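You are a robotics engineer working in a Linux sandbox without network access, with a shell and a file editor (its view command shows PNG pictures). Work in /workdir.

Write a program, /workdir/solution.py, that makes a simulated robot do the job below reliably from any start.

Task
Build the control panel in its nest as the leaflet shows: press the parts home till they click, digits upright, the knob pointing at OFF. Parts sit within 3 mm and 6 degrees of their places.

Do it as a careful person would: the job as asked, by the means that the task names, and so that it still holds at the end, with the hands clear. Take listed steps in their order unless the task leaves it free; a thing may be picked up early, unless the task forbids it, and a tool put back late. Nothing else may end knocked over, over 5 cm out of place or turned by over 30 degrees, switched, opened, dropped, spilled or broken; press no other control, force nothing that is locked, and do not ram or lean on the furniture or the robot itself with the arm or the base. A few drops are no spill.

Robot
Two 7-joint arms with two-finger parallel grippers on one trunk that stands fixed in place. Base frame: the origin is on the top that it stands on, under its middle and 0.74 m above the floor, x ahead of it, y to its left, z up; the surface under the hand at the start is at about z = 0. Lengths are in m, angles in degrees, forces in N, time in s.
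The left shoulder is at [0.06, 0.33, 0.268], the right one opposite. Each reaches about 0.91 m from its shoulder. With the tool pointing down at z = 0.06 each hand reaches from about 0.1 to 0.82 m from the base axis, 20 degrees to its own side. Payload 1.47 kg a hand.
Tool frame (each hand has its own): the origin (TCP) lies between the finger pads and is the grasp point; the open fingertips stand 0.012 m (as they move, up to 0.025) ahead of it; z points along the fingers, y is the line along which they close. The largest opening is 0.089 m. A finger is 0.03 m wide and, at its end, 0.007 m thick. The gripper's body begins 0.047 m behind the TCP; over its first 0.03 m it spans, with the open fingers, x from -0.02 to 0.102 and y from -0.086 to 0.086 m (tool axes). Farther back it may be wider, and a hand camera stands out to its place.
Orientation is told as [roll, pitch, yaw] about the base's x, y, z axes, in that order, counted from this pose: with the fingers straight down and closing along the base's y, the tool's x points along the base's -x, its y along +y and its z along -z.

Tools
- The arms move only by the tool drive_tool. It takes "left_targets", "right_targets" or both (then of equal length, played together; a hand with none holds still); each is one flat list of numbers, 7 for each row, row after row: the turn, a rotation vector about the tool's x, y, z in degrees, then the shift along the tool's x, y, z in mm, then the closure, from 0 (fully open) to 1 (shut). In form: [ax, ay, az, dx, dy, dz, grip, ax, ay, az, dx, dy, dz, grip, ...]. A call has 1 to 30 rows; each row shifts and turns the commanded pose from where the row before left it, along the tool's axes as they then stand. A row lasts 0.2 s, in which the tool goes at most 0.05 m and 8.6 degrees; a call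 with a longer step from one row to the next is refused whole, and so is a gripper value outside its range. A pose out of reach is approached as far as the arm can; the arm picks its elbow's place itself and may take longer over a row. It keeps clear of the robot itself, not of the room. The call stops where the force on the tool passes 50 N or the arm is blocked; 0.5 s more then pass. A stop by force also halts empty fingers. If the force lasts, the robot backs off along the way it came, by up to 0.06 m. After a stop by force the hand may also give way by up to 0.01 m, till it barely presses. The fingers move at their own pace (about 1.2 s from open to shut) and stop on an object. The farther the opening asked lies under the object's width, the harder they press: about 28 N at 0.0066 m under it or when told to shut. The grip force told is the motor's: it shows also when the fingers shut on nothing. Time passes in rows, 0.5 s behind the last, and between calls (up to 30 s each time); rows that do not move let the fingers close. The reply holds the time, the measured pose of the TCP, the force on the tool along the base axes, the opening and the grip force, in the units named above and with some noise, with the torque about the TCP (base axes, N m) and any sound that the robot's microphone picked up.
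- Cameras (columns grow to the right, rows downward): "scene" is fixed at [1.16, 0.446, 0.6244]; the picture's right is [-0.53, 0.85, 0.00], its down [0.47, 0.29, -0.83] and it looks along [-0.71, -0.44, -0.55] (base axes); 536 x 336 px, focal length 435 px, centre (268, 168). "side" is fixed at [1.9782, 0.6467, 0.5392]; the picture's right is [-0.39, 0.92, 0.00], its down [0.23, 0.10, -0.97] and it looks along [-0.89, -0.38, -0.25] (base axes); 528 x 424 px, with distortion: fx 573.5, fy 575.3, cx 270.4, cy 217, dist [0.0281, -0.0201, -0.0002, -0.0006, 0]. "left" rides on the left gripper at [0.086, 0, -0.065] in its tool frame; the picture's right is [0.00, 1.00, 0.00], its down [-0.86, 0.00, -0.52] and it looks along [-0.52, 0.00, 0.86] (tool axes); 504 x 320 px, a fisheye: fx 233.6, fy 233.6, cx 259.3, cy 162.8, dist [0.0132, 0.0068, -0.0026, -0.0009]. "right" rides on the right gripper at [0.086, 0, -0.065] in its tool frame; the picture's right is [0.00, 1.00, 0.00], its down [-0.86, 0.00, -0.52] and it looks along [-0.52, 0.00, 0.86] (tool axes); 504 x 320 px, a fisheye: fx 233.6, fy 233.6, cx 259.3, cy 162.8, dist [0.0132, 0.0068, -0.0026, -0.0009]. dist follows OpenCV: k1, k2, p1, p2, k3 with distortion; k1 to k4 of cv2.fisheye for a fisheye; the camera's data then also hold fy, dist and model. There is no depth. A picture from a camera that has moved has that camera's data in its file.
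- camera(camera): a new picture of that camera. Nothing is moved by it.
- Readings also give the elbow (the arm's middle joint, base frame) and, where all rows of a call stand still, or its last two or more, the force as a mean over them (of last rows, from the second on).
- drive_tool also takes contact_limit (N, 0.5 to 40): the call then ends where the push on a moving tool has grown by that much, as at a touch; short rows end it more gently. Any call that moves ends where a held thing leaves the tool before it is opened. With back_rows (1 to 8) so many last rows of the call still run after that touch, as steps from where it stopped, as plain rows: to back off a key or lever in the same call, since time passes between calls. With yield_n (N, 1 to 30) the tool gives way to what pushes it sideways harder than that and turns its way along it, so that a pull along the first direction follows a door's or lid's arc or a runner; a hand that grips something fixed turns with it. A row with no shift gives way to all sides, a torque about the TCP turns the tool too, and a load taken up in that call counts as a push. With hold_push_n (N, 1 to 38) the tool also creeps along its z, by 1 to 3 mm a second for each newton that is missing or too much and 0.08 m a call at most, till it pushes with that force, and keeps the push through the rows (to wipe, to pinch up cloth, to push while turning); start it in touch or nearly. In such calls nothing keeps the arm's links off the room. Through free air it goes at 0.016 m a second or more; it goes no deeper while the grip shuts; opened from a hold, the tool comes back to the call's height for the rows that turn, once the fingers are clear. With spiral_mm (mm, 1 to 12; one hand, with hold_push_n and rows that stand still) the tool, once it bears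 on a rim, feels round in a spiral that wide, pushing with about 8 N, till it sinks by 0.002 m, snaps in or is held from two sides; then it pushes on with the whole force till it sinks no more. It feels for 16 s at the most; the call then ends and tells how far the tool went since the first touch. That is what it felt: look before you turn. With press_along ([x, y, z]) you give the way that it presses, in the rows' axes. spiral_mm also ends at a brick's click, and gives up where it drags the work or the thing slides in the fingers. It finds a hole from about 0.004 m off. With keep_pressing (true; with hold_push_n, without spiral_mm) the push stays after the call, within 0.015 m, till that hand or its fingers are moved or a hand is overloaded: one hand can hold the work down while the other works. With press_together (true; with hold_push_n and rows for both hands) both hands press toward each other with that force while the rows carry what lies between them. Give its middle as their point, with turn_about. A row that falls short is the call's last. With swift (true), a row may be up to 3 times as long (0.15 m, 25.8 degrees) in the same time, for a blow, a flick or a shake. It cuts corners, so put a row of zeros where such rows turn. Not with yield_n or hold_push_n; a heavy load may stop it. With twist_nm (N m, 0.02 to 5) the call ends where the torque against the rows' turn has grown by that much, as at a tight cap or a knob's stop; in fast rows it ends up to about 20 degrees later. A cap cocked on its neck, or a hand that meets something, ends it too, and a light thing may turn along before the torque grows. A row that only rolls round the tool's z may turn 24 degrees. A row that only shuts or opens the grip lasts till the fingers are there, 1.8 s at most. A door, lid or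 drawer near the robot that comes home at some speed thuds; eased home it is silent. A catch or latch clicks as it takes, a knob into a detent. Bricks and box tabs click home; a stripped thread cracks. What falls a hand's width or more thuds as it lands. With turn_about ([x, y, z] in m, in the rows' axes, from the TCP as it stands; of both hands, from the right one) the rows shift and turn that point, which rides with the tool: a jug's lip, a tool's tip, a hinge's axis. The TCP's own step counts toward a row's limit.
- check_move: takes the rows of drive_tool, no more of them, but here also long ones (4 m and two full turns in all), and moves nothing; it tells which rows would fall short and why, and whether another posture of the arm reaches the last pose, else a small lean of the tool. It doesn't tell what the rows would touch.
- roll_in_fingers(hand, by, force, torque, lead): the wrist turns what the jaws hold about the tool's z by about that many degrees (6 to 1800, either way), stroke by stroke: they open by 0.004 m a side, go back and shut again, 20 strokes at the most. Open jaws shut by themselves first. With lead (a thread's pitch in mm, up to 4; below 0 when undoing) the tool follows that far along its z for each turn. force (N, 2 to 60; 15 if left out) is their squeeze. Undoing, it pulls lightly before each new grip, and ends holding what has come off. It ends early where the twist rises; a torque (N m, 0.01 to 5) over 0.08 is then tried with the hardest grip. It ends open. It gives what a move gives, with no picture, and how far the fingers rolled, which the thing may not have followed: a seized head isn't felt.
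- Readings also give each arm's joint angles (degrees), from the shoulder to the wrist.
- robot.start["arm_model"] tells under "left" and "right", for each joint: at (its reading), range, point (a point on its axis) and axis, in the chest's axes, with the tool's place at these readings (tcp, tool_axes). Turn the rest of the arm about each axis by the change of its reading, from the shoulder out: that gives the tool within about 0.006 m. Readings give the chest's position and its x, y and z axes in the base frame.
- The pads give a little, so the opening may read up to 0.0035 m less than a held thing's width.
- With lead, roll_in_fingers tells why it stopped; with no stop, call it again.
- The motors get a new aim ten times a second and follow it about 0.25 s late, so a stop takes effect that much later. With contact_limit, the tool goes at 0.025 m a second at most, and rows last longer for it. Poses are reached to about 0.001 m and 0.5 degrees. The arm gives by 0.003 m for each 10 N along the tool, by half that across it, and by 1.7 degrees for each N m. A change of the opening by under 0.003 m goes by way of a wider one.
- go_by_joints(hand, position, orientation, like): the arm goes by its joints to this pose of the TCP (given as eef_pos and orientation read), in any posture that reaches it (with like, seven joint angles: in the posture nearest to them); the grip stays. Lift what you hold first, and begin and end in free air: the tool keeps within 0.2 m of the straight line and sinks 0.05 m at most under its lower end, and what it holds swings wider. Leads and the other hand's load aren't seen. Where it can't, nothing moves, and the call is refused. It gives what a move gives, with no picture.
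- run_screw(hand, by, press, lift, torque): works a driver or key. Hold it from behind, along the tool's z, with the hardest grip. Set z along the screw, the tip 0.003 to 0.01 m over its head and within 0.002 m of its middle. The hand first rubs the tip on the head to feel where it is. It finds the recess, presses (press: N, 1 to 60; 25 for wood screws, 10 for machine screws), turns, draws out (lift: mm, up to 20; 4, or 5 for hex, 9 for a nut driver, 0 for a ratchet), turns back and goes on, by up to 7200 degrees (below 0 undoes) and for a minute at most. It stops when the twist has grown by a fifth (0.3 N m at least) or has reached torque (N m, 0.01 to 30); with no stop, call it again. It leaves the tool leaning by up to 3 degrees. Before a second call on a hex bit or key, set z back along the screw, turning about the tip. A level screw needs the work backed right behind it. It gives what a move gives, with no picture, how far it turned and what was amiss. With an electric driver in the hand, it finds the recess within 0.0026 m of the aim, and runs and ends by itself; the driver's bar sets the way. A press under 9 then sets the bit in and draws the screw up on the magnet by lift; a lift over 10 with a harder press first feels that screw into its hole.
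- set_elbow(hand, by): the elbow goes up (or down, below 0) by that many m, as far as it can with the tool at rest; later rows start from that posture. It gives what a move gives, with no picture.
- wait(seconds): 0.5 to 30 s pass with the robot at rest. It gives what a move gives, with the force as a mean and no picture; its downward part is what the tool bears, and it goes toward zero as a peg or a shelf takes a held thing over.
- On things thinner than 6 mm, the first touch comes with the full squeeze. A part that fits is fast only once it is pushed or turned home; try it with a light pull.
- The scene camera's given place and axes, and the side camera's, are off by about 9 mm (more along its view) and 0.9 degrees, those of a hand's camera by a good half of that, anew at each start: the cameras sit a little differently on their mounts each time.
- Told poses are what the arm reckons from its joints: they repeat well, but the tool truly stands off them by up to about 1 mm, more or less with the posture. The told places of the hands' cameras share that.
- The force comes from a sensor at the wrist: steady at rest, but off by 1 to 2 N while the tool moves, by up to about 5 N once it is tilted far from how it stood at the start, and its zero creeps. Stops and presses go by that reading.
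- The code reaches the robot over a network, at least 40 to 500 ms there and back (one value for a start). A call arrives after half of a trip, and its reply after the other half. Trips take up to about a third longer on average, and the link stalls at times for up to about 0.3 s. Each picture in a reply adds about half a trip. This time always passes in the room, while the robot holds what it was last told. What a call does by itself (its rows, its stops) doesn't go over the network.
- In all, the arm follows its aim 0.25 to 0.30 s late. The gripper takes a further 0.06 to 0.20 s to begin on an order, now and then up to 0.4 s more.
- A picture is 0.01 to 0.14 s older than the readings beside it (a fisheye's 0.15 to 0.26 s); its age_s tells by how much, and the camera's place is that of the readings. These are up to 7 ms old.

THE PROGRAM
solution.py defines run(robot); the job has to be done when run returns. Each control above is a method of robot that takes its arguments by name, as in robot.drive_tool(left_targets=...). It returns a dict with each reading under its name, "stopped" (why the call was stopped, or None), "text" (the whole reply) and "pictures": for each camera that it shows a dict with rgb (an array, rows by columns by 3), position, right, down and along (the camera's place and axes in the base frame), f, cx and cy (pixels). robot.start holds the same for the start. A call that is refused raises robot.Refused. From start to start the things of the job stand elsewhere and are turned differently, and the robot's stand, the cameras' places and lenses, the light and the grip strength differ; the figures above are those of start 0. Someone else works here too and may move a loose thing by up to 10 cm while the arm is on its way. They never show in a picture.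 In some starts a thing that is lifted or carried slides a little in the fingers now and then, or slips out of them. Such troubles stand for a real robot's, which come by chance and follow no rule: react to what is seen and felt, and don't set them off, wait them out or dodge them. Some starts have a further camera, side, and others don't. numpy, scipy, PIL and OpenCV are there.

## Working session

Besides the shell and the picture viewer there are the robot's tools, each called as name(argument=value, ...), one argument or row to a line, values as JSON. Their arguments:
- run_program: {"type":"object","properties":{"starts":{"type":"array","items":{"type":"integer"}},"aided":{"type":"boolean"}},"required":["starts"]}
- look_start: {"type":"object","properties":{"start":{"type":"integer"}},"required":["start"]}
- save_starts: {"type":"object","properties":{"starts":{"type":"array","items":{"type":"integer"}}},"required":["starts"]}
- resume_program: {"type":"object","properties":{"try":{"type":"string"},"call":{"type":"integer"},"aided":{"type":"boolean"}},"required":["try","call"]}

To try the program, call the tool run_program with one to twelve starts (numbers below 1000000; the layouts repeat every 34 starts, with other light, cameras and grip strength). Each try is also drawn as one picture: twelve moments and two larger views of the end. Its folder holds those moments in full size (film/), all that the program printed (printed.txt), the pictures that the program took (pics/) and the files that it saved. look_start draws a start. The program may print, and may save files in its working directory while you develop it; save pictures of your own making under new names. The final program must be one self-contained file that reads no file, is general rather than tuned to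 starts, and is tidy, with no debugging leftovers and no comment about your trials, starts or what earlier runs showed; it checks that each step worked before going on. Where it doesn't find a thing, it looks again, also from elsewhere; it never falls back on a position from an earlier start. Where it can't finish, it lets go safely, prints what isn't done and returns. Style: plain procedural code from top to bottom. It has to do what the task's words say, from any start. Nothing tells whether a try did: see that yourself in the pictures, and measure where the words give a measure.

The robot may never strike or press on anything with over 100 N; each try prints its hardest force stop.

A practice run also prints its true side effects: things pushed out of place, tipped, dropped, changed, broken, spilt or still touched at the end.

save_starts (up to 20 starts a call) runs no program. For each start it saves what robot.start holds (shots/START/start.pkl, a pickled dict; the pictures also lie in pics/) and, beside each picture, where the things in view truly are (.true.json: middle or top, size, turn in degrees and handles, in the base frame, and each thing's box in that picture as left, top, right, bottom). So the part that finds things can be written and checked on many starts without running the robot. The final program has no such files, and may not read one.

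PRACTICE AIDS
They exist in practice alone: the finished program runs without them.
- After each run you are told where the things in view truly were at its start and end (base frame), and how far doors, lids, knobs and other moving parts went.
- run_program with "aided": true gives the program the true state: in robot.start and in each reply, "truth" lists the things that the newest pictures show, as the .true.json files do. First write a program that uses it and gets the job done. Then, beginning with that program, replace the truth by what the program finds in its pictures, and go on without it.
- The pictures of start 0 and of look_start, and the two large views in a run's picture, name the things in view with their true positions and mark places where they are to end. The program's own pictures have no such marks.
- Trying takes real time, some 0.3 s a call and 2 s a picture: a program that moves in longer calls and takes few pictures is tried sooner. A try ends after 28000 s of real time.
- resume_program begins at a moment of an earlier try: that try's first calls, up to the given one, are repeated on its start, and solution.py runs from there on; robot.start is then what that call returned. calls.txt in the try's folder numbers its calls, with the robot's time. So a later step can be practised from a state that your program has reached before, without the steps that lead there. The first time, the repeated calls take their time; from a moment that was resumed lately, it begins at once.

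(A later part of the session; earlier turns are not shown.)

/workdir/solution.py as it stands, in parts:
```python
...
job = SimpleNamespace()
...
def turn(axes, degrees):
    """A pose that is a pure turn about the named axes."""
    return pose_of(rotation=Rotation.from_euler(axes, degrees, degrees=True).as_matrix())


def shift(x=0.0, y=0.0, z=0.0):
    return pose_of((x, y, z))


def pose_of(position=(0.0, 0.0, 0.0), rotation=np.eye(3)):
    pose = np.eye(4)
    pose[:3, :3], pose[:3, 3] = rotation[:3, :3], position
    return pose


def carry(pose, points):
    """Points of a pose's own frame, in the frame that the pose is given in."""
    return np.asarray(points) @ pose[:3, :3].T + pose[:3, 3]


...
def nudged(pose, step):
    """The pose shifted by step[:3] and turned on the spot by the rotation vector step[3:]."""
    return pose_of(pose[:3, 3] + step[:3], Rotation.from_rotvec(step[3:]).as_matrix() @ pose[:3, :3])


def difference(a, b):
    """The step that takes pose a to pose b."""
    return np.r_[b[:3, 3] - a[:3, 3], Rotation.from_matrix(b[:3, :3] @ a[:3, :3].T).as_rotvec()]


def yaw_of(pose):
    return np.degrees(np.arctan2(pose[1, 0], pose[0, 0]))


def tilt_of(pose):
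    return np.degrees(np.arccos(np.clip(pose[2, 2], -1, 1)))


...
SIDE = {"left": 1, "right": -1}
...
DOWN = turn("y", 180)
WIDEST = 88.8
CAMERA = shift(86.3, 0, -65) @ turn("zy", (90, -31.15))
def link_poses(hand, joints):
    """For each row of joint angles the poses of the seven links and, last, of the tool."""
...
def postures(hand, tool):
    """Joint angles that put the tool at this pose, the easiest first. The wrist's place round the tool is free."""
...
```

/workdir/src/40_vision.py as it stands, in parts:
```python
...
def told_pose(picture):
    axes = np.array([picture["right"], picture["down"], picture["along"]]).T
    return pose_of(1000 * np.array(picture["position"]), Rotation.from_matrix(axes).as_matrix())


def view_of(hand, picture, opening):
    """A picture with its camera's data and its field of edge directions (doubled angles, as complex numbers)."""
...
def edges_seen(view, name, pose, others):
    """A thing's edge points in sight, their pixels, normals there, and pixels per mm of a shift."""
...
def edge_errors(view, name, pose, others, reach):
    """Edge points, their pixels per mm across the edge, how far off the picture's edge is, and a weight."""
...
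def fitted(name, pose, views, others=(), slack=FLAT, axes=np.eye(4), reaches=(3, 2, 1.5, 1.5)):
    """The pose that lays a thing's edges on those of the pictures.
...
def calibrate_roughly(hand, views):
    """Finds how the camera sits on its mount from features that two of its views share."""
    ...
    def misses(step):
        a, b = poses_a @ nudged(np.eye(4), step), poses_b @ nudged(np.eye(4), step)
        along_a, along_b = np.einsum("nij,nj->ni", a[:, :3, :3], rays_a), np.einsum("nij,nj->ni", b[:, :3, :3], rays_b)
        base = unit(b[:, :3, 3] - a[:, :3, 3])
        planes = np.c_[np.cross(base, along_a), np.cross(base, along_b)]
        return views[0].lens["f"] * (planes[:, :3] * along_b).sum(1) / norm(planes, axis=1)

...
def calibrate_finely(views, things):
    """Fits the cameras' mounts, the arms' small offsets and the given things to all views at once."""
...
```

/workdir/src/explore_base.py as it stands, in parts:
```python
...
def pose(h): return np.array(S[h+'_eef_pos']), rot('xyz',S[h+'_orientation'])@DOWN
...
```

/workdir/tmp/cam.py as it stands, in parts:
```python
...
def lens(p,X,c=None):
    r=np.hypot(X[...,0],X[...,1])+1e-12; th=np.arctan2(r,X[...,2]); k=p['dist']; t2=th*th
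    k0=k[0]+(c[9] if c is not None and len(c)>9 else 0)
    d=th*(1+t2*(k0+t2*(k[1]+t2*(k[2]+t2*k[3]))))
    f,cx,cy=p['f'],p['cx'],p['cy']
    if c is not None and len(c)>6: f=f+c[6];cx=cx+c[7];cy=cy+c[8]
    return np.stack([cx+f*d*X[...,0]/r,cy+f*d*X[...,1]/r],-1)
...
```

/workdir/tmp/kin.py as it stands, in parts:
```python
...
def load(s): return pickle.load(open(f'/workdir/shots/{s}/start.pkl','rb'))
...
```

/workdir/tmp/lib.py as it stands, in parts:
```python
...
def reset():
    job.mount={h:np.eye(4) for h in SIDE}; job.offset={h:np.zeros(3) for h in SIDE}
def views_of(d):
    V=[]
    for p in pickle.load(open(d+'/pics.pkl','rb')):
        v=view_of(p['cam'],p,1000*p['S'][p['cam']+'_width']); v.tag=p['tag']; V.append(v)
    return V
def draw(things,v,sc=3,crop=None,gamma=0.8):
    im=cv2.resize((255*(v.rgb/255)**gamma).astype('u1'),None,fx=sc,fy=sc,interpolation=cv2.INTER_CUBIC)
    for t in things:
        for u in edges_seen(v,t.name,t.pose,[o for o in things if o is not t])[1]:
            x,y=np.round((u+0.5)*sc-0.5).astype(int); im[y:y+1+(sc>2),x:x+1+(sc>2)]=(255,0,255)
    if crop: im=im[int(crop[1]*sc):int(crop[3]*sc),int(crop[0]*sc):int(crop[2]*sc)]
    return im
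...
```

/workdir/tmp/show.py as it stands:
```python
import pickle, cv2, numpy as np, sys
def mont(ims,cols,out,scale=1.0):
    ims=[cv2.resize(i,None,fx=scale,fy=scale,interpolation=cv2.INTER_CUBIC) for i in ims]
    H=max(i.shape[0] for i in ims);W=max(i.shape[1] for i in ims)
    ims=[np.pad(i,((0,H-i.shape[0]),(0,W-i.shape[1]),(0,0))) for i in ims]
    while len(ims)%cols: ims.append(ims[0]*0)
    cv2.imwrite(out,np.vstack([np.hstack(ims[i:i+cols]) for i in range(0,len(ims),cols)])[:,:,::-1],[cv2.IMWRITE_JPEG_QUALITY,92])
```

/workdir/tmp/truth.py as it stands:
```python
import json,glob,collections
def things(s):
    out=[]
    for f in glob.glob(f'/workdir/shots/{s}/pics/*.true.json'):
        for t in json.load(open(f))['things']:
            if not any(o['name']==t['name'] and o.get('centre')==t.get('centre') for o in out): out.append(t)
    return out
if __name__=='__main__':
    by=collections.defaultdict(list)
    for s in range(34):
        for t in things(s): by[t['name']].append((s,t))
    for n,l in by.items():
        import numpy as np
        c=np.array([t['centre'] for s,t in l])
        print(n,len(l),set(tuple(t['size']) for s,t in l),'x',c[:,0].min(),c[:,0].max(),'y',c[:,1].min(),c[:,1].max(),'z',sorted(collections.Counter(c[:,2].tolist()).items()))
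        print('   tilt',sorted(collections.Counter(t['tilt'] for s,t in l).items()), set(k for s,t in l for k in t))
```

View /workdir/tmp/a.jpg

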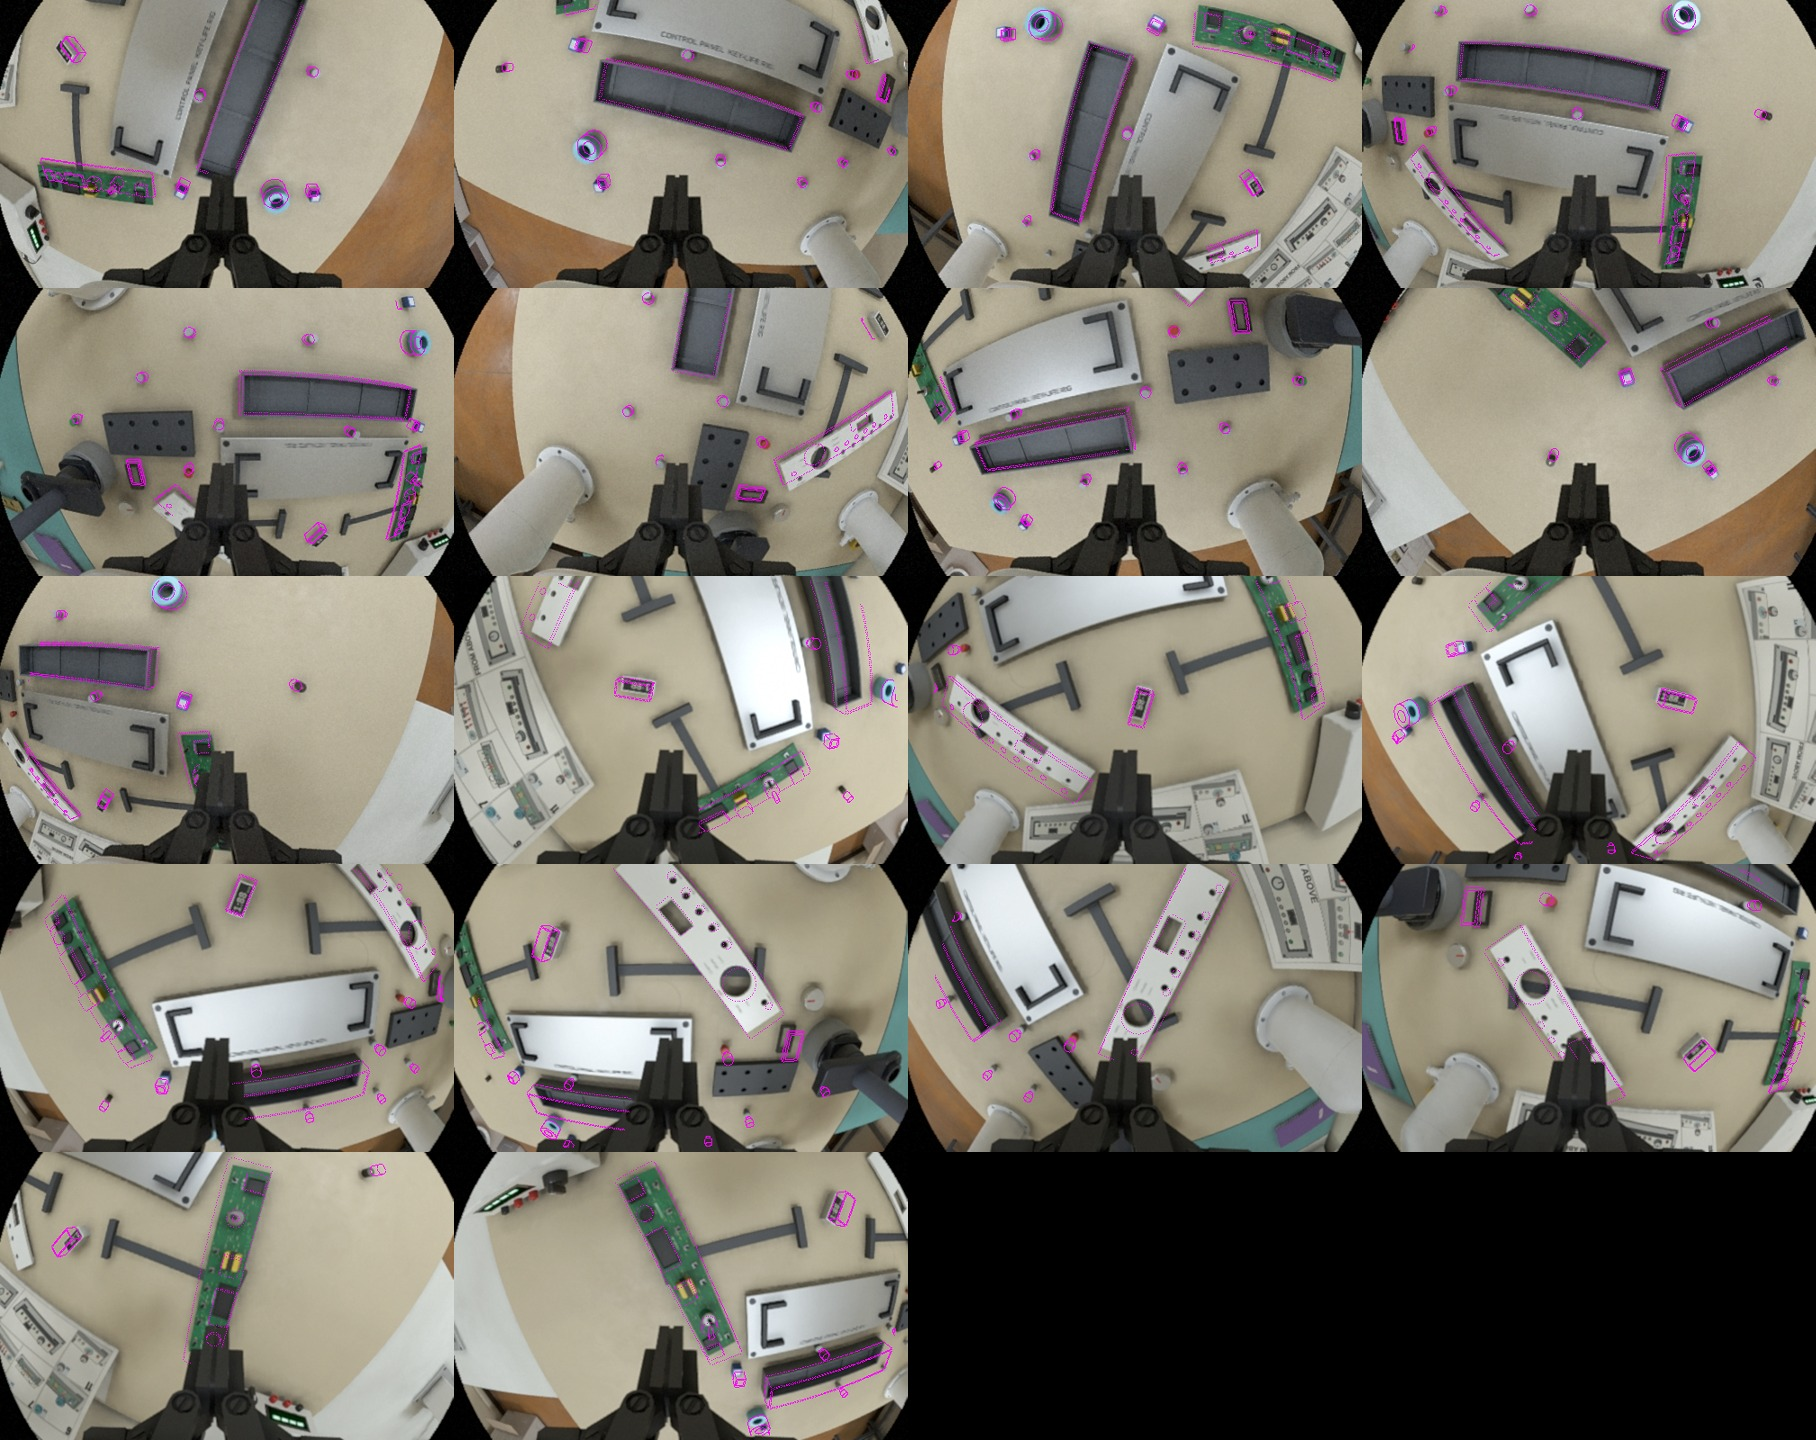

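```bash
cd /workdir && python -c "
import sys,glob; sys.path.insert(0,'tmp')
from show import *
ims=[]
for s in (0,21,16,26):
    S=pickle.load(open(f'shots/{s}/start.pkl','rb'))
    ims+=[S['pictures'][c]['rgb'] for c in ('scene','side') if c in S['pictures']]
    print(s,list(S['pictures']))
mont(ims,3,'tmp/a.jpg',0.9)
for s in range(34):
    S=pickle.load(open(f'shots/{s}/start.pkl','rb'))
    print(s,[(np.round(np.array(S[h+'_eef_pos'])*1000).astype(int).tolist(),np.round(S[h+'_joint angles']).astype(int).tolist()) for h in ('left','right')]) if s%3==0 else 0
"
```

```text
0 ['scene', 'right', 'left', 'side']
21 ['scene', 'right', 'left', 'side']
16 ['scene', 'right', 'left', 'side']
26 ['scene', 'right', 'left', 'side']
0 [([356, 164, 327], [62, -31, -25, 126, -12, 82, -138]), ([417, -202, 316], [80, -32, -47, 121, -23, 83, -139])]
3 [([400, 233, 307], [36, -26, -17, 128, -7, 77, -157]), ([434, -161, 253], [83, -21, -52, 125, -18, 69, -141])]
6 [([403, 229, 334], [36, -25, -16, 122, -7, 81, -157]), ([365, -141, 348], [59, -25, -21, 120, -9, 84, -139])]
9 [([377, 104, 337], [44, -18, -7, 117, -2, 81, -143]), ([427, -179, 277], [82, -26, -50, 124, -21, 74, -139])]
12 [([380, 266, 303], [79, -50, -45, 130, -33, 90, -134]), ([384, -75, 296], [42, -13, -4, 119, -1, 74, -141])]
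15 [([387, 253, 335], [82, -47, -45, 123, -31, 94, -134]), ([382, -90, 308], [44, -15, -7, 120, -2, 76, -142])]
18 [([431, 168, 249], [39, -14, -14, 127, -4, 66, -153]), ([372, -122, 310], [54, -21, -17, 124, -6, 77, -140])]
21 [([353, 300, 334], [63, -50, -36, 130, -26, 93, -144]), ([388, -53, 336], [36, -10, 4, 110, 1, 80, -140])]
24 [([386, 256, 300], [80, -49, -46, 130, -33, 89, -134]), ([453, -94, 265], [25, -3, 6, 115, 0, 69, -149])]
27 [([372, 122, 344], [61, -22, -22, 118, -8, 83, -139]), ([462, -320, 260], [73, -32, -59, 125, -28, 75, -154])]
30 [([454, 197, 277], [76, -20, -51, 121, -16, 73, -148]), ([424, -186, 269], [66, -22, -39, 127, -14, 71, -146])]
33 [([428, 320, 299], [68, -39, -50, 125, -29, 84, -151]), ([448, -117, 263], [37, -6, -8, 118, -1, 68, -150])]
```

View /workdir/tmp/a.jpg

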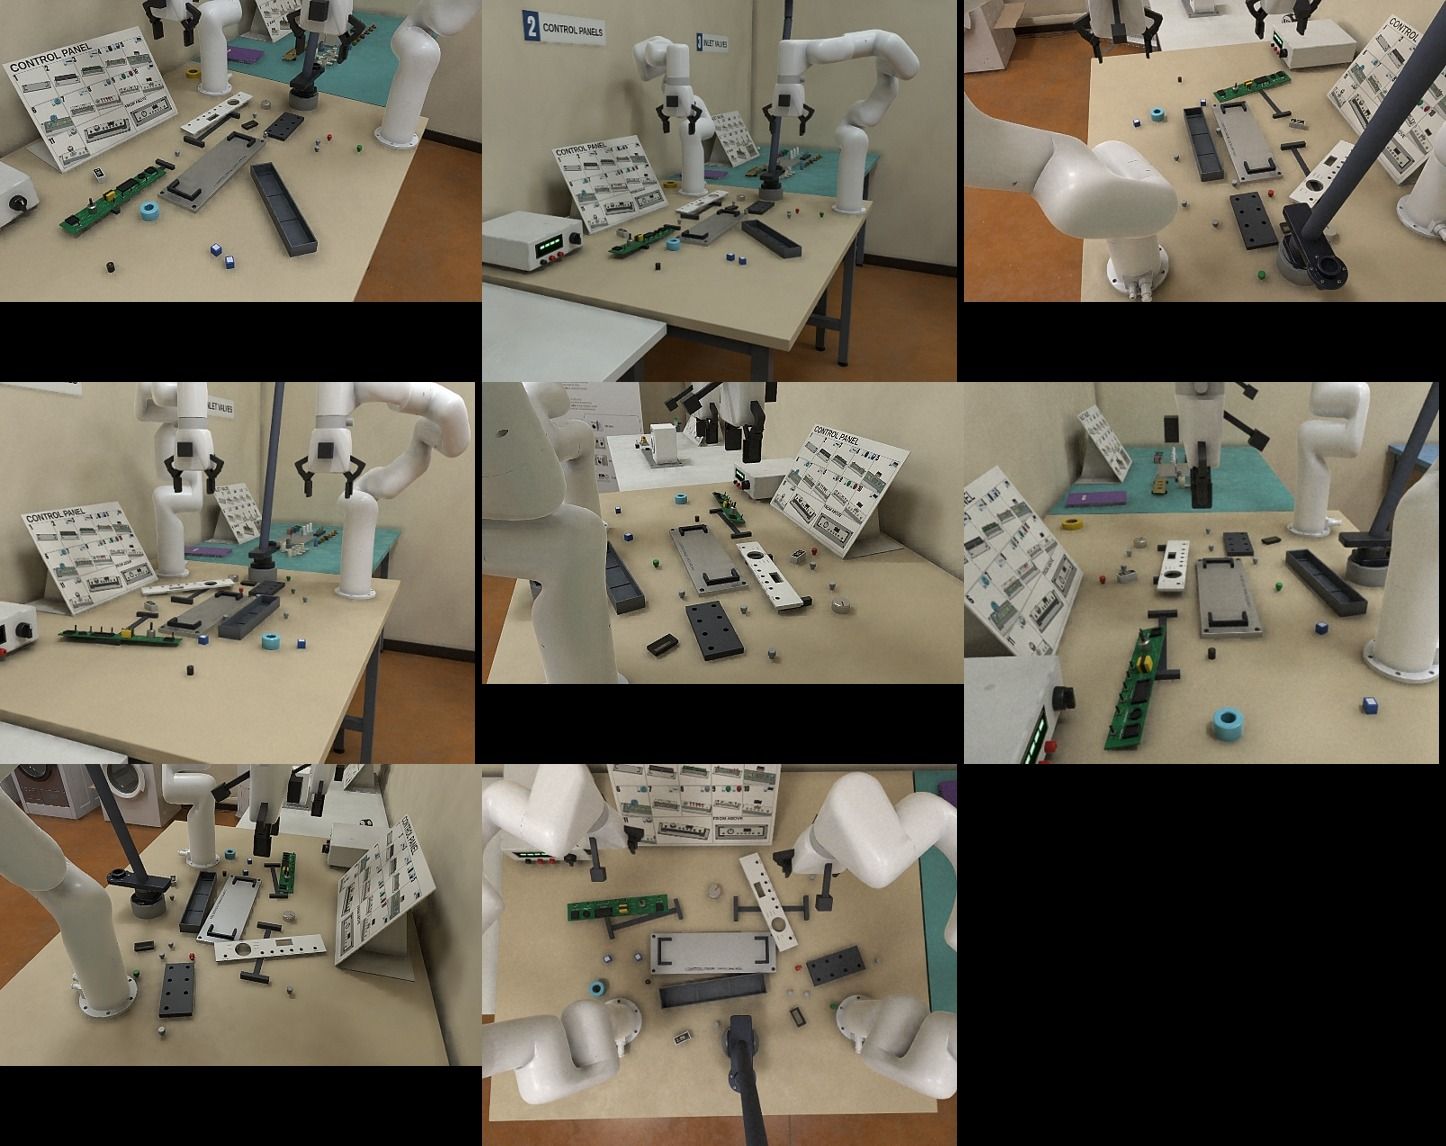

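```bash
cd /workdir && python - <<'EOF'
s=open('src/40_vision.py').read()
s=s.replace("return views[0].lens[\"f\"] * (planes[:, :3] * along_b).sum(1) / norm(planes, axis=1)","return np.r_[views[0].lens[\"f\"] * (planes[:, :3] * along_b).sum(1) / norm(planes, axis=1), step[:3] / 30]")
open('src/40_vision.py','w').write(s)
EOF
cat > src/60_moves.py <<'EOF'
# ------------------------------------------------------------------ moving

def note(reply):
    job.read.update(reply)
    return reply


def tool_pose(hand):
    position = 1000 * np.array(job.read[hand + "_eef_pos"]) + job.bias[hand] + job.offset[hand]
    return pose_of(position, turn("xyz", job.read[hand + "_orientation"]) @ DOWN)


def joints_of(hand):
    return np.array(job.read[hand + "_joint angles"])


def opening_of(hand):
    return 1000 * job.read[hand + "_width"]


def drive(hand, goal, opening=None, pace=25.0, rest=0, **options):
    """Moves the tool in a straight line, at most pace mm a row, and then rests for so many rows."""
    if opening is not None:
        job.closure[hand] = float(np.clip(1 - opening / WIDEST, 0, 1))
    start = tool_pose(hand)
    way = difference(start, goal)
    count = int(max(norm(way[:3]) / pace, np.degrees(norm(way[3:])) / 8)) + 1
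    poses = [nudged(start, way * min(index / count, 1)) for index in range(count + rest + 1)]
    rows = []
    for here, there in zip(poses, poses[1:]):
        step = difference(np.eye(4), inv(here) @ there)
        rows += np.r_[np.degrees(step[3:]), step[:3], job.closure[hand]].round(4).tolist()
    return note(job.robot.drive_tool(**{hand + "_targets": rows}, **options))


def swing(hand, joints):
    """Goes to a posture by the joints."""
    goal = link_poses(hand, joints)[0, -1]
    angles = Rotation.from_matrix((goal @ DOWN)[:3, :3]).as_euler("xyz", degrees=True)
    position = (goal[:3, 3] - job.bias[hand] - job.offset[hand]) / 1000
    return note(job.robot.go_by_joints(hand=hand, position=position.tolist(), orientation=angles.tolist(),
                                       like=joints.tolist()))


def look(hand):
    return view_of(hand, job.robot.camera(camera=hand)["pictures"][hand], opening_of(hand))


EOF
cat > src/xbase.py <<'EOF'
import pickle,time,os
np.set_printoptions(suppress=True,linewidth=200,precision=2)
PICS=[]
NAMES={'panel housing':'housing','circuit board':'board','light ring':'ring','relay':'relay','display module':'display','buzzer':'buzzer','fascia':'fascia','red power button':'red button','grey option button':'grey button','green start button':'green button','display window':'window'}
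def truethings(L):
    out=[]
    for t in L:
        n=NAMES.get(t['name'],'knob' if 'knob' in t['name'] else None)
        if n: out.append(SimpleNamespace(name=n,pose=pose_of(1000*np.array(t['centre']))@turn('z',t['yaw'])@pose_of(-KINDS[n].middle)))
    return out
def pp(T): return f"{T[:3,3].round(2)} yaw {yaw_of(T):.2f} tilt {tilt_of(T):.2f}"
def dd(a,b): d=difference(a,b); return np.r_[d[:3],np.degrees(d[3:])].round(2)
def extra(r): return [l for l in r['text'].split('\n') if not l.startswith(('left_','right_','time','chest','right joints','left joints'))]
def tell(tag,h,r):
    print(tag,round(r['time'],1),tool_pose(h)[:3,3].round(1),'w',round(opening_of(h),1),'F',r[h+'_wrist_force'],'M',r[h+'_wrist_torque'],r['stopped'],extra(r))
def snap(c,tag=''):
    v=look(c); p=dict(v.lens); p['tag']=tag; p['cam']=c
    p['S']={k:x for k,x in job.read.items() if k!='pictures'}
    PICS.append(p); return v
def aim(pt,dist,yaw,pitch=0):
    R=turn('z',yaw)@turn('y',pitch)@DOWN
    return pose_of(np.array(pt)-carry(R@CAMERA,(0,0,dist)),R)
def at(x,y,z,yaw,pitch=0): return shift(x,y,z)@turn('z',yaw)@turn('y',pitch)@DOWN
def goj(h,T):
    Q=postures(h,T)
    if not len(Q): print('no posture',T[:3,3]); return False
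    r=swing(h,Q[0])
    if r['stopped']: tell('goj',h,r)
    return True
def see(h,T,tag=''):
    if goj(h,T): note(job.robot.wait(seconds=0.5)); return snap(h,tag)
def begin(robot):
    job.robot=robot; job.read=dict(robot.start)
    job.mount={h:np.eye(4) for h in SIDE}; job.offset={h:np.zeros(3) for h in SIDE}; job.closure={h:0. for h in SIDE}
    job.bias={h:(told_pose(robot.start['pictures'][h])@inv(CAMERA))[:3,3]-1000*np.array(robot.start[h+'_eef_pos']) for h in SIDE}
def dump():
    pickle.dump(PICS,open('pics.pkl','wb'))
    pickle.dump({k:v for k,v in vars(job).items() if k not in('robot','read')},open('job.pkl','wb'))
def restore(robot,blob):
    import base64
    vars(job).update(pickle.loads(base64.b64decode(blob))); job.robot=robot; job.read=dict(robot.start); note(robot.wait(seconds=0.5))
def named(n,i=0): return [t for t in job.things if t.name==n][i]
EOF
cat > tmp/mk.sh <<'EOF'
#!/bin/bash
# usage: mk.sh exp.py [run dir with job.pkl]
cat src/[0-6]*.py src/xbase.py $1 > solution.py
if [ -n "$2" ]; then echo "BLOB='$(base64 -w0 $2/job.pkl)'" >> solution.py; fi
python -c "import solution"
EOF
chmod +x tmp/mk.sh
cat > tmp/e1.py <<'EOF'
def run(robot):
    begin(robot); print(job.bias)
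    job.things=truethings(robot.start['truth'])
    park=lambda h: goj(h,at(260,330*SIDE[h],450,180))
    park('right'); V=[]
    for h in ('left','right'):
        s=SIDE[h]
        L=[(480,120,20,0),(440,160,105,25),(480,60,200,0),(480,60,280,25),(300,100,270,0),(300,100,80,25)]
        W=[see(h,at(x,y*s,200,yaw*s,p),'survey') for x,y,yaw,p in L]
        calibrate_roughly(h,W); print(h,dd(np.eye(4),job.mount[h]))
        park(h)
    dump()
EOF
tmp/mk.sh tmp/e1.py
```

```text
(no output)
```

run_program(
  starts=[11],
  aided=true,
)

```text
start 11: the program ran to its end; ended at 62 s after 39 calls; force stops 0; side effects: none; picture: runs/008_start11/film.png
truly, at the start (base frame, m): panel housing middle [0.428, 0.125, 0.015], turned 179.0 degrees; circuit board middle [0.6, -0.097, 0.033], turned -179.0 degrees; light ring middle [0.557, 0.278, 0.013], turned -93.0 degrees; relay middle [0.368, 0.195, 0.009], turned -173.0 degrees; relay middle [0.607, 0.042, 0.009], turned 174.0 degrees; display module middle [0.8, 0.03, 0.01], turned -1.0 degrees; buzzer middle [0.634, -0.197, 0.009], turned -73.0 degrees; fascia middle [0.239, -0.124, 0.016], turned 177.0 degrees; red power button middle [0.192, -0.206, 0.009], turned -178.0 degrees; grey option button middle [0.26, 0.263, 0.009], turned 11.0 degrees; grey option button middle [0.411, -0.119, 0.009], turned 77.0 degrees; grey option button middle [0.092, -0.032, 0.009], turned 112.0 degrees; grey option button middle [0.431, -0.086, 0.009], turned -110.0 degrees; grey option button middle [0.287, 0.219, 0.009], turned -42.0 degrees; green start button middle [0.129, 0.168, 0.009], turned -85.0 degrees; display window middle [0.202, 0.138, 0.006], turned -170.0 degrees
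truly, at the end (base frame, m): panel housing middle [0.428, 0.125, 0.015], turned 179.0 degrees; circuit board middle [0.6, -0.097, 0.033], turned -179.0 degrees; light ring middle [0.557, 0.278, 0.013], turned -93.0 degrees; relay middle [0.368, 0.195, 0.009], turned -173.0 degrees; relay middle [0.607, 0.042, 0.009], turned 174.0 degrees; display module middle [0.8, 0.03, 0.01], turned -1.0 degrees; buzzer middle [0.634, -0.197, 0.009], turned -73.0 degrees; fascia middle [0.239, -0.124, 0.016], turned 177.0 degrees; red power button middle [0.192, -0.206, 0.009], turned -178.0 degrees; grey option button middle [0.26, 0.263, 0.009], turned 11.0 degrees; grey option button middle [0.411, -0.119, 0.009], turned 77.0 degrees; grey option button middle [0.092, -0.032, 0.009], turned 112.0 degrees; grey option button middle [0.431, -0.086, 0.009], turned -110.0 degrees; grey option button middle [0.287, 0.219, 0.009], turned -42.0 degrees; green start button middle [0.129, 0.168, 0.009], turned -85.0 degrees; display window middle [0.202, 0.138, 0.006], turned -170.0 degrees
{'left': array([-2.35, -0.54, -1.94]), 'right': array([-0.26,  1.31, -0.71])}
left [-0.08  3.47 -2.88 -0.87  0.04  0.13]
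right [ 0.55  3.37  2.82 -0.22  0.36  0.27]
```

```bash
cd /workdir && cat > tmp/t.py <<'EOF'
exec(open('tmp/lib.py').read())
d='runs/008_start11'
vars(job).update(pickle.load(open(d+'/job.pkl','rb'))); V=views_of(d)
for v in V: print(v.hand,(v.told@inv(CAMERA))[:3,3]-1000*np.array(v.lens['S'][v.hand+'_eef_pos']))
T=[t for t in job.things if t.name in('housing','board','fascia')]
for t in T:
    for h in SIDE:
        print(t.name,h,pp(t.pose),'->',pp(fitted(t.name,t.pose,[v for v in V if v.hand==h],slack=FREE,reaches=(5,4,3,2,2,1.5))))
mont([draw(job.things,v,1) for v in V],4,'tmp/a.jpg',0.9)
EOF
python tmp/t.py
```

```text
left [-2.09 -1.93 -2.1 ]
left [ 1.6  -4.26 -0.58]
left [ 3.55  0.48 -1.92]
left [-0.08  3.   -0.21]
left [ 0.67  2.65 -1.83]
left [-0.05 -4.42 -0.33]
right [-0.59  1.43 -0.72]
right [-0.34  1.19 -0.66]
right [-0.39  1.   -1.28]
right [-0.29  1.03 -1.05]
right [-0.35  0.88 -1.23]
right [-0.51  1.16 -0.44]
housing left [428. 125.   0.] yaw 179.00 tilt 0.00 -> [428.96 123.63  -2.37] yaw 178.67 tilt 0.15
housing right [428. 125.   0.] yaw 179.00 tilt 0.00 -> [425.81 125.49  -3.02] yaw 178.74 tilt 0.59
board left [600.  -97.   12.5] yaw -179.00 tilt 0.00 -> [600.79 -99.18  11.88] yaw -178.68 tilt 2.36
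board right [600.  -97.   12.5] yaw -179.00 tilt 0.00 -> [598.09 -96.86   9.77] yaw -178.56 tilt 0.58
fascia left [ 239. -124.    7.] yaw 177.00 tilt 0.00 -> [ 239.53 -126.31    6.64] yaw 177.04 tilt 2.21
fascia right [ 239. -124.    7.] yaw 177.00 tilt 0.00 -> [ 237.83 -124.03    8.92] yaw 176.99 tilt 0.73
```

```bash
cd /workdir && cat > tmp/t.py <<'EOF'
exec(open('tmp/lib.py').read())
def tp(S,h): return pose_of(1000*np.array(S[h+'_eef_pos']),turn('xyz',S[h+'_orientation'])@DOWN)
for s in range(0,34):
    S=pickle.load(open(f'shots/{s}/start.pkl','rb'))
    print(s,*[dd(CAMERA,inv(tp(S,h))@told_pose(S['pictures'][h])).round(1) for h in SIDE])
for v in views_of('runs/008_start11'): print(v.hand,dd(CAMERA,inv(tp(v.lens['S'],v.hand))@v.told))
EOF
python tmp/t.py
```

```text
0 [ 0.6  0.3  0.6 -0.  -0.  -0.1] [ 0.1 -1.   0.8  0.   0.  -0.1]
1 [-0.5 -0.2  0.4  0.  -0.  -0.1] [ 0.6  0.8  0.6  0.1  0.  -0. ]
2 [ 0.9 -0.5 -0.1 -0.   0.   0. ] [-1.3 -0.1  0.7 -0.   0.   0. ]
3 [ 0.5 -0.7  0.  -0.   0.1  0. ] [-0.2  0.   1.  -0.   0.1  0.1]
4 [0.5 0.  0.2 0.1 0.1 0. ] [-1.7  0.   2.4  0.1  0.1 -0. ]
5 [-0.8 -0.   0.6 -0.  -0.1  0. ] [ 0.9  0.8  1.   0.  -0.   0. ]
6 [ 0.7 -0.2  0.1 -0.   0.1 -0.1] [-1.4 -0.6  1.   0.1  0.1 -0.1]
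7 [ 0.9  0.2  0.1 -0.1  0.   0. ] [-1.  -0.4  1.1 -0.1  0.  -0.1]
8 [-0.5  0.6  0.7 -0.1  0.  -0. ] [ 1.  -0.1  0.6 -0.   0.1 -0.1]
9 [-0.6  0.3  0.6 -0.1 -0.1  0.1] [ 1.   0.5  0.8 -0.1 -0.1  0.1]
10 [-0.5  0.1  0.3 -0.  -0.  -0. ] [ 0.7  0.2  0.6 -0.   0.   0. ]
11 [ 2.4 -0.4  2.   0.2 -0.  -0. ] [0.2 1.4 0.6 0.1 0.  0. ]
12 [ 0.6  0.   0.5 -0.1 -0.  -0. ] [-0.8 -1.   0.8 -0.   0.1 -0. ]
13 [ 0.6  0.3 -0.  -0.1 -0.1  0. ] [-0.7 -1.   1.  -0.  -0.1 -0. ]
14 [ 0.6 -0.3  0.2  0.  -0.  -0. ] [-1.1  0.1  0.8  0.1  0.  -0. ]
15 [-0.1 -0.4  0.2 -0.   0.  -0. ] [ 0.3  0.9  0.8  0.   0.1 -0.1]
16 [-0.3  0.4  0.2 -0.   0.  -0.1] [ 0.9 -1.   0.7 -0.  -0.  -0. ]
17 [-0.6 -0.6  0.2 -0.1  0.1 -0. ] [ 0.3  1.4  1.  -0.   0.1  0. ]
18 [-0.9 -0.5  0.4 -0.  -0.   0. ] [ 1.1  1.1  1.  -0.  -0.  -0. ]
19 [-0.9  0.2  0.4  0.   0.  -0. ] [ 1.   0.9  1.   0.   0.  -0. ]
20 [-0.2  0.4  0.5  0.  -0.  -0. ] [ 1.2  0.2  0.9  0.1 -0.   0. ]
21 [-0.5  0.   0.4 -0.1 -0.1 -0. ] [ 0.8  0.2  0.6 -0.1 -0.1  0. ]
22 [-0.2  0.8  0.4  0.  -0.   0. ] [ 0.8 -0.7  0.8  0.  -0.1  0. ]
23 [-0.3  0.9  0.  -0.   0.1  0. ] [ 1.1 -1.   1.1 -0.   0.  -0. ]
24 [ 0.4  0.9  0.4 -0.   0.   0. ] [ 0.1 -1.   0.8  0.1 -0.1  0.1]
25 [-0.3 -0.6  0.1  0.   0.1  0. ] [-0.6  1.3  1.  -0.   0.1  0. ]
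26 [-0.6  0.3  0.4 -0.  -0.  -0. ] [ 1.2  0.4  0.8  0.  -0.  -0. ]
27 [-0.2  0.3  0.6 -0.1 -0.   0. ] [ 1.2 -0.4  0.8 -0.1 -0.1 -0. ]
28 [ 0.2  0.5  0.2  0.1 -0.   0. ] [-0.2 -1.1  1.  -0.  -0.   0.1]
29 [ 0.2  0.2  0.2 -0.  -0.  -0. ] [ 0.4 -0.8  0.6 -0.1  0.   0. ]
30 [-0.2  0.6  0.8 -0.  -0.1  0. ] [ 0.7 -0.7  0.9 -0.  -0.  -0. ]
31 [0.7 0.3 0.3 0.  0.1 0. ] [-0.8 -0.5  0.7  0.   0.1 -0. ]
32 [ 0.3 -0.6  0.2  0.   0.1  0. ] [-0.6  0.2  0.7  0.   0.   0.1]
33 [ 0.7  0.5  0.2  0.1 -0.  -0.1] [-0.1 -0.9  0.9  0.1 -0.  -0. ]
left [ 2.51 -1.05  1.94  0.11  0.1  -0.05]
left [ 3.72 -0.49  2.26  0.06  0.12 -0.07]
left [ 3.55  0.49  2.01 -0.13 -0.05 -0.07]
left [ 2.79  0.43  1.71  0.04 -0.17 -0.03]
left [ 2.81  0.65  2.05 -0.06 -0.15  0.02]
left [ 3.62 -0.63  1.89  0.08  0.17 -0.  ]
right [ 1.07  1.25  0.74  0.15 -0.02 -0.05]
right [ 0.85 -0.73  1.27 -0.   -0.15 -0.05]
right [-0.8  -1.03  1.15 -0.14  0.08 -0.04]
right [-1.54  0.51  0.26  0.05  0.19 -0.  ]
right [-1.09  0.25  0.95 -0.02  0.18 -0.05]
right [ 1.13 -0.29  1.18  0.03 -0.18 -0.01]
```

```bash
cd /workdir && cat > tmp/t.py <<'EOF'
exec(open('tmp/lib.py').read())
def tp(S,h): return pose_of(1000*np.array(S[h+'_eef_pos']),turn('xyz',S[h+'_orientation'])@DOWN)
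d='runs/008_start11'
def score(name,pose,V,others=()):
    s=n=0
    for v in V:
        _,px,nr,_=edges_seen(v,name,pose,others); px=np.rint(px).astype(int)
        s+=(v.field[px[:,1],px[:,0]]*(nr@[1,-1j])**2).real.sum(); n+=len(px)
    return s/n
N=None
for var in (0,1):
    vars(job).update(pickle.load(open(d+'/job.pkl','rb'))); V=views_of(d); reset()
    if var:
        for v in V: v.told=tp(v.lens['S'],v.hand)@CAMERA
    for h in SIDE: calibrate_roughly(h,[v for v in V if v.hand==h]); print(h,dd(np.eye(4),job.mount[h]))
    T=[t for t in job.things if t.name in('housing','board','fascia')]
    if N is None:
        N=max((shift(x,y,0)@turn('z',a) for x in range(410,436,5) for y in range(-10,20,4) for a in (178,180)),key=lambda P:score('nest',P,V[2:4]+V[8:9])); print(pp(N))
    T.append(SimpleNamespace(name='nest',pose=N))
    for t in T: t.pose=fitted(t.name,t.pose,V,slack=FREE,reaches=(5,4,3))
    T[-1].pose=shift(*T[-1].pose[:2,3])@turn('z',yaw_of(T[-1].pose))
    for k in range(3):
        t0=time.time(); calibrate_finely(V,T)
        print(*[(dd(np.eye(4),job.mount[h]),job.offset[h]) for h in SIDE],time.time()-t0)
    for t in T:
        e=[edge_errors(v,t.name,t.pose,[o for o in T if o is not t],1.5)[2:] for v in V]; e=np.hstack(e)
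        print(t.name,pp(t.pose),np.median(abs(e[0][e[1]>0.05])),score(t.name,t.pose,V))
        for h in SIDE: print('    ',h,dd(t.pose,fitted(t.name,t.pose,[v for v in V if v.hand==h],slack=FREE)))
job.things.append(T[-1])
pickle.dump(vars(job),open('tmp/job.pkl','wb'))
mont([draw(job.things,V[i],2) for i in (2,3,8,9)],2,'tmp/a.jpg',0.9)
EOF
python tmp/t.py
```

```text
left [-0.08  3.47 -2.88 -0.87  0.04  0.13]
right [ 0.55  3.37  2.82 -0.22  0.36  0.27]
[420.  -2.   0.] yaw 180.00 tilt 0.00
(array([-2.44,  9.26, -2.5 ,  0.2 ,  0.45,  0.24]), array([-0.92,  0.5 , -0.09])) (array([ 0.37,  3.47,  1.26, -0.26,  0.37,  0.29]), array([ 0.92, -0.5 ,  0.38])) 0.8235952854156494
(array([-2.51,  9.96, -2.42,  0.34,  0.46,  0.25]), array([-1.01,  0.54, -0.07])) (array([ 0.3 ,  3.6 ,  1.07, -0.24,  0.39,  0.28]), array([ 1.01, -0.54,  0.42])) 0.8082230091094971
(array([-2.5 ,  9.96, -2.42,  0.34,  0.46,  0.25]), array([-1.02,  0.54, -0.07])) (array([ 0.29,  3.62,  1.06, -0.23,  0.39,  0.28]), array([ 1.02, -0.54,  0.42])) 0.804642915725708
housing [427.54 124.17  -0.81] yaw 178.72 tilt 0.20 0.31135158240795135 0.8286945672569693
     left [ 0.27 -0.06 -0.58  0.05 -0.05  0.  ]
     right [-0.47  0.79 -0.49  0.41  0.1   0.08]
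board [599.22 -97.63  12.24] yaw -178.56 tilt 0.42 0.31489433348178864 0.7054475827809893
     left [ 0.34 -0.31 -0.   -0.15 -0.07 -0.08]
     right [ 0.03  0.11 -0.78 -0.1   0.12  0.02]
fascia [ 238.61 -124.72   10.18] yaw 176.97 tilt 0.56 0.1974644809961319 0.9320000827621525
     left [ 0.14 -0.2  -0.3   0.    0.01 -0.07]
     right [-0.01 -0.06  0.31 -0.26  0.1   0.02]
nest [418.72  -0.68  -0.  ] yaw -179.94 tilt 0.00 0.3446814715862274 0.7758239497994167
     left [ 0.19 -0.06 -0.09 -0.39 -0.11 -0.03]
     right [-0.17  0.09 -0.45 -0.35  0.13  0.09]
left [-0.18 -0.25 -3.27 -0.9   0.05  0.17]
right [ 0.81  3.03  3.19 -0.22  0.32  0.35]
(array([-2.44,  5.97, -2.96,  0.28,  0.43,  0.27]), array([-0.49, -0.14,  0.02])) (array([ 0.29,  3.44,  1.74, -0.19,  0.39,  0.35]), array([0.49, 0.14, 0.18])) 0.7734155654907227
(array([-2.47,  6.16, -2.92,  0.31,  0.43,  0.27]), array([-0.5 , -0.15,  0.01])) (array([ 0.26,  3.47,  1.69, -0.18,  0.4 ,  0.35]), array([0.5 , 0.15, 0.19])) 0.781299352645874
(array([-2.47,  6.16, -2.92,  0.32,  0.43,  0.27]), array([-0.5 , -0.15,  0.01])) (array([ 0.26,  3.48,  1.68, -0.18,  0.4 ,  0.35]), array([0.5 , 0.15, 0.19])) 0.7803220748901367
housing [427.53 124.76  -0.47] yaw 178.65 tilt 0.25 0.2950289249420166 0.8268768478519352
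     left [ 0.21 -0.04 -0.34  0.03  0.02 -0.01]
     right [-0.25  0.38 -0.12  0.28  0.02  0.03]
board [599.09 -97.7   11.91] yaw -178.67 tilt 0.37 0.2844264805316925 0.7099612667870194
     left [ 0.15 -0.1   0.14 -0.13 -0.15 -0.02]
     right [ 0.01  0.06 -0.39  0.01  0.13  0.03]
fascia [ 238.35 -124.15   10.14] yaw 176.87 tilt 0.53 0.1840408593416214 0.9317868885551168
     left [-0.02  0.11 -0.07  0.12 -0.02 -0.03]
     right [ 0.12 -0.04  0.39  0.06  0.04  0.02]
nest [418.57  -0.3   -0.  ] yaw 179.96 tilt 0.00 0.31943872570991516 0.7775798347990267
     left [ 0.09  0.1   0.15 -0.29 -0.01 -0.04]
     right [-0.01 -0.08 -0.05 -0.24  0.14  0.08]
```

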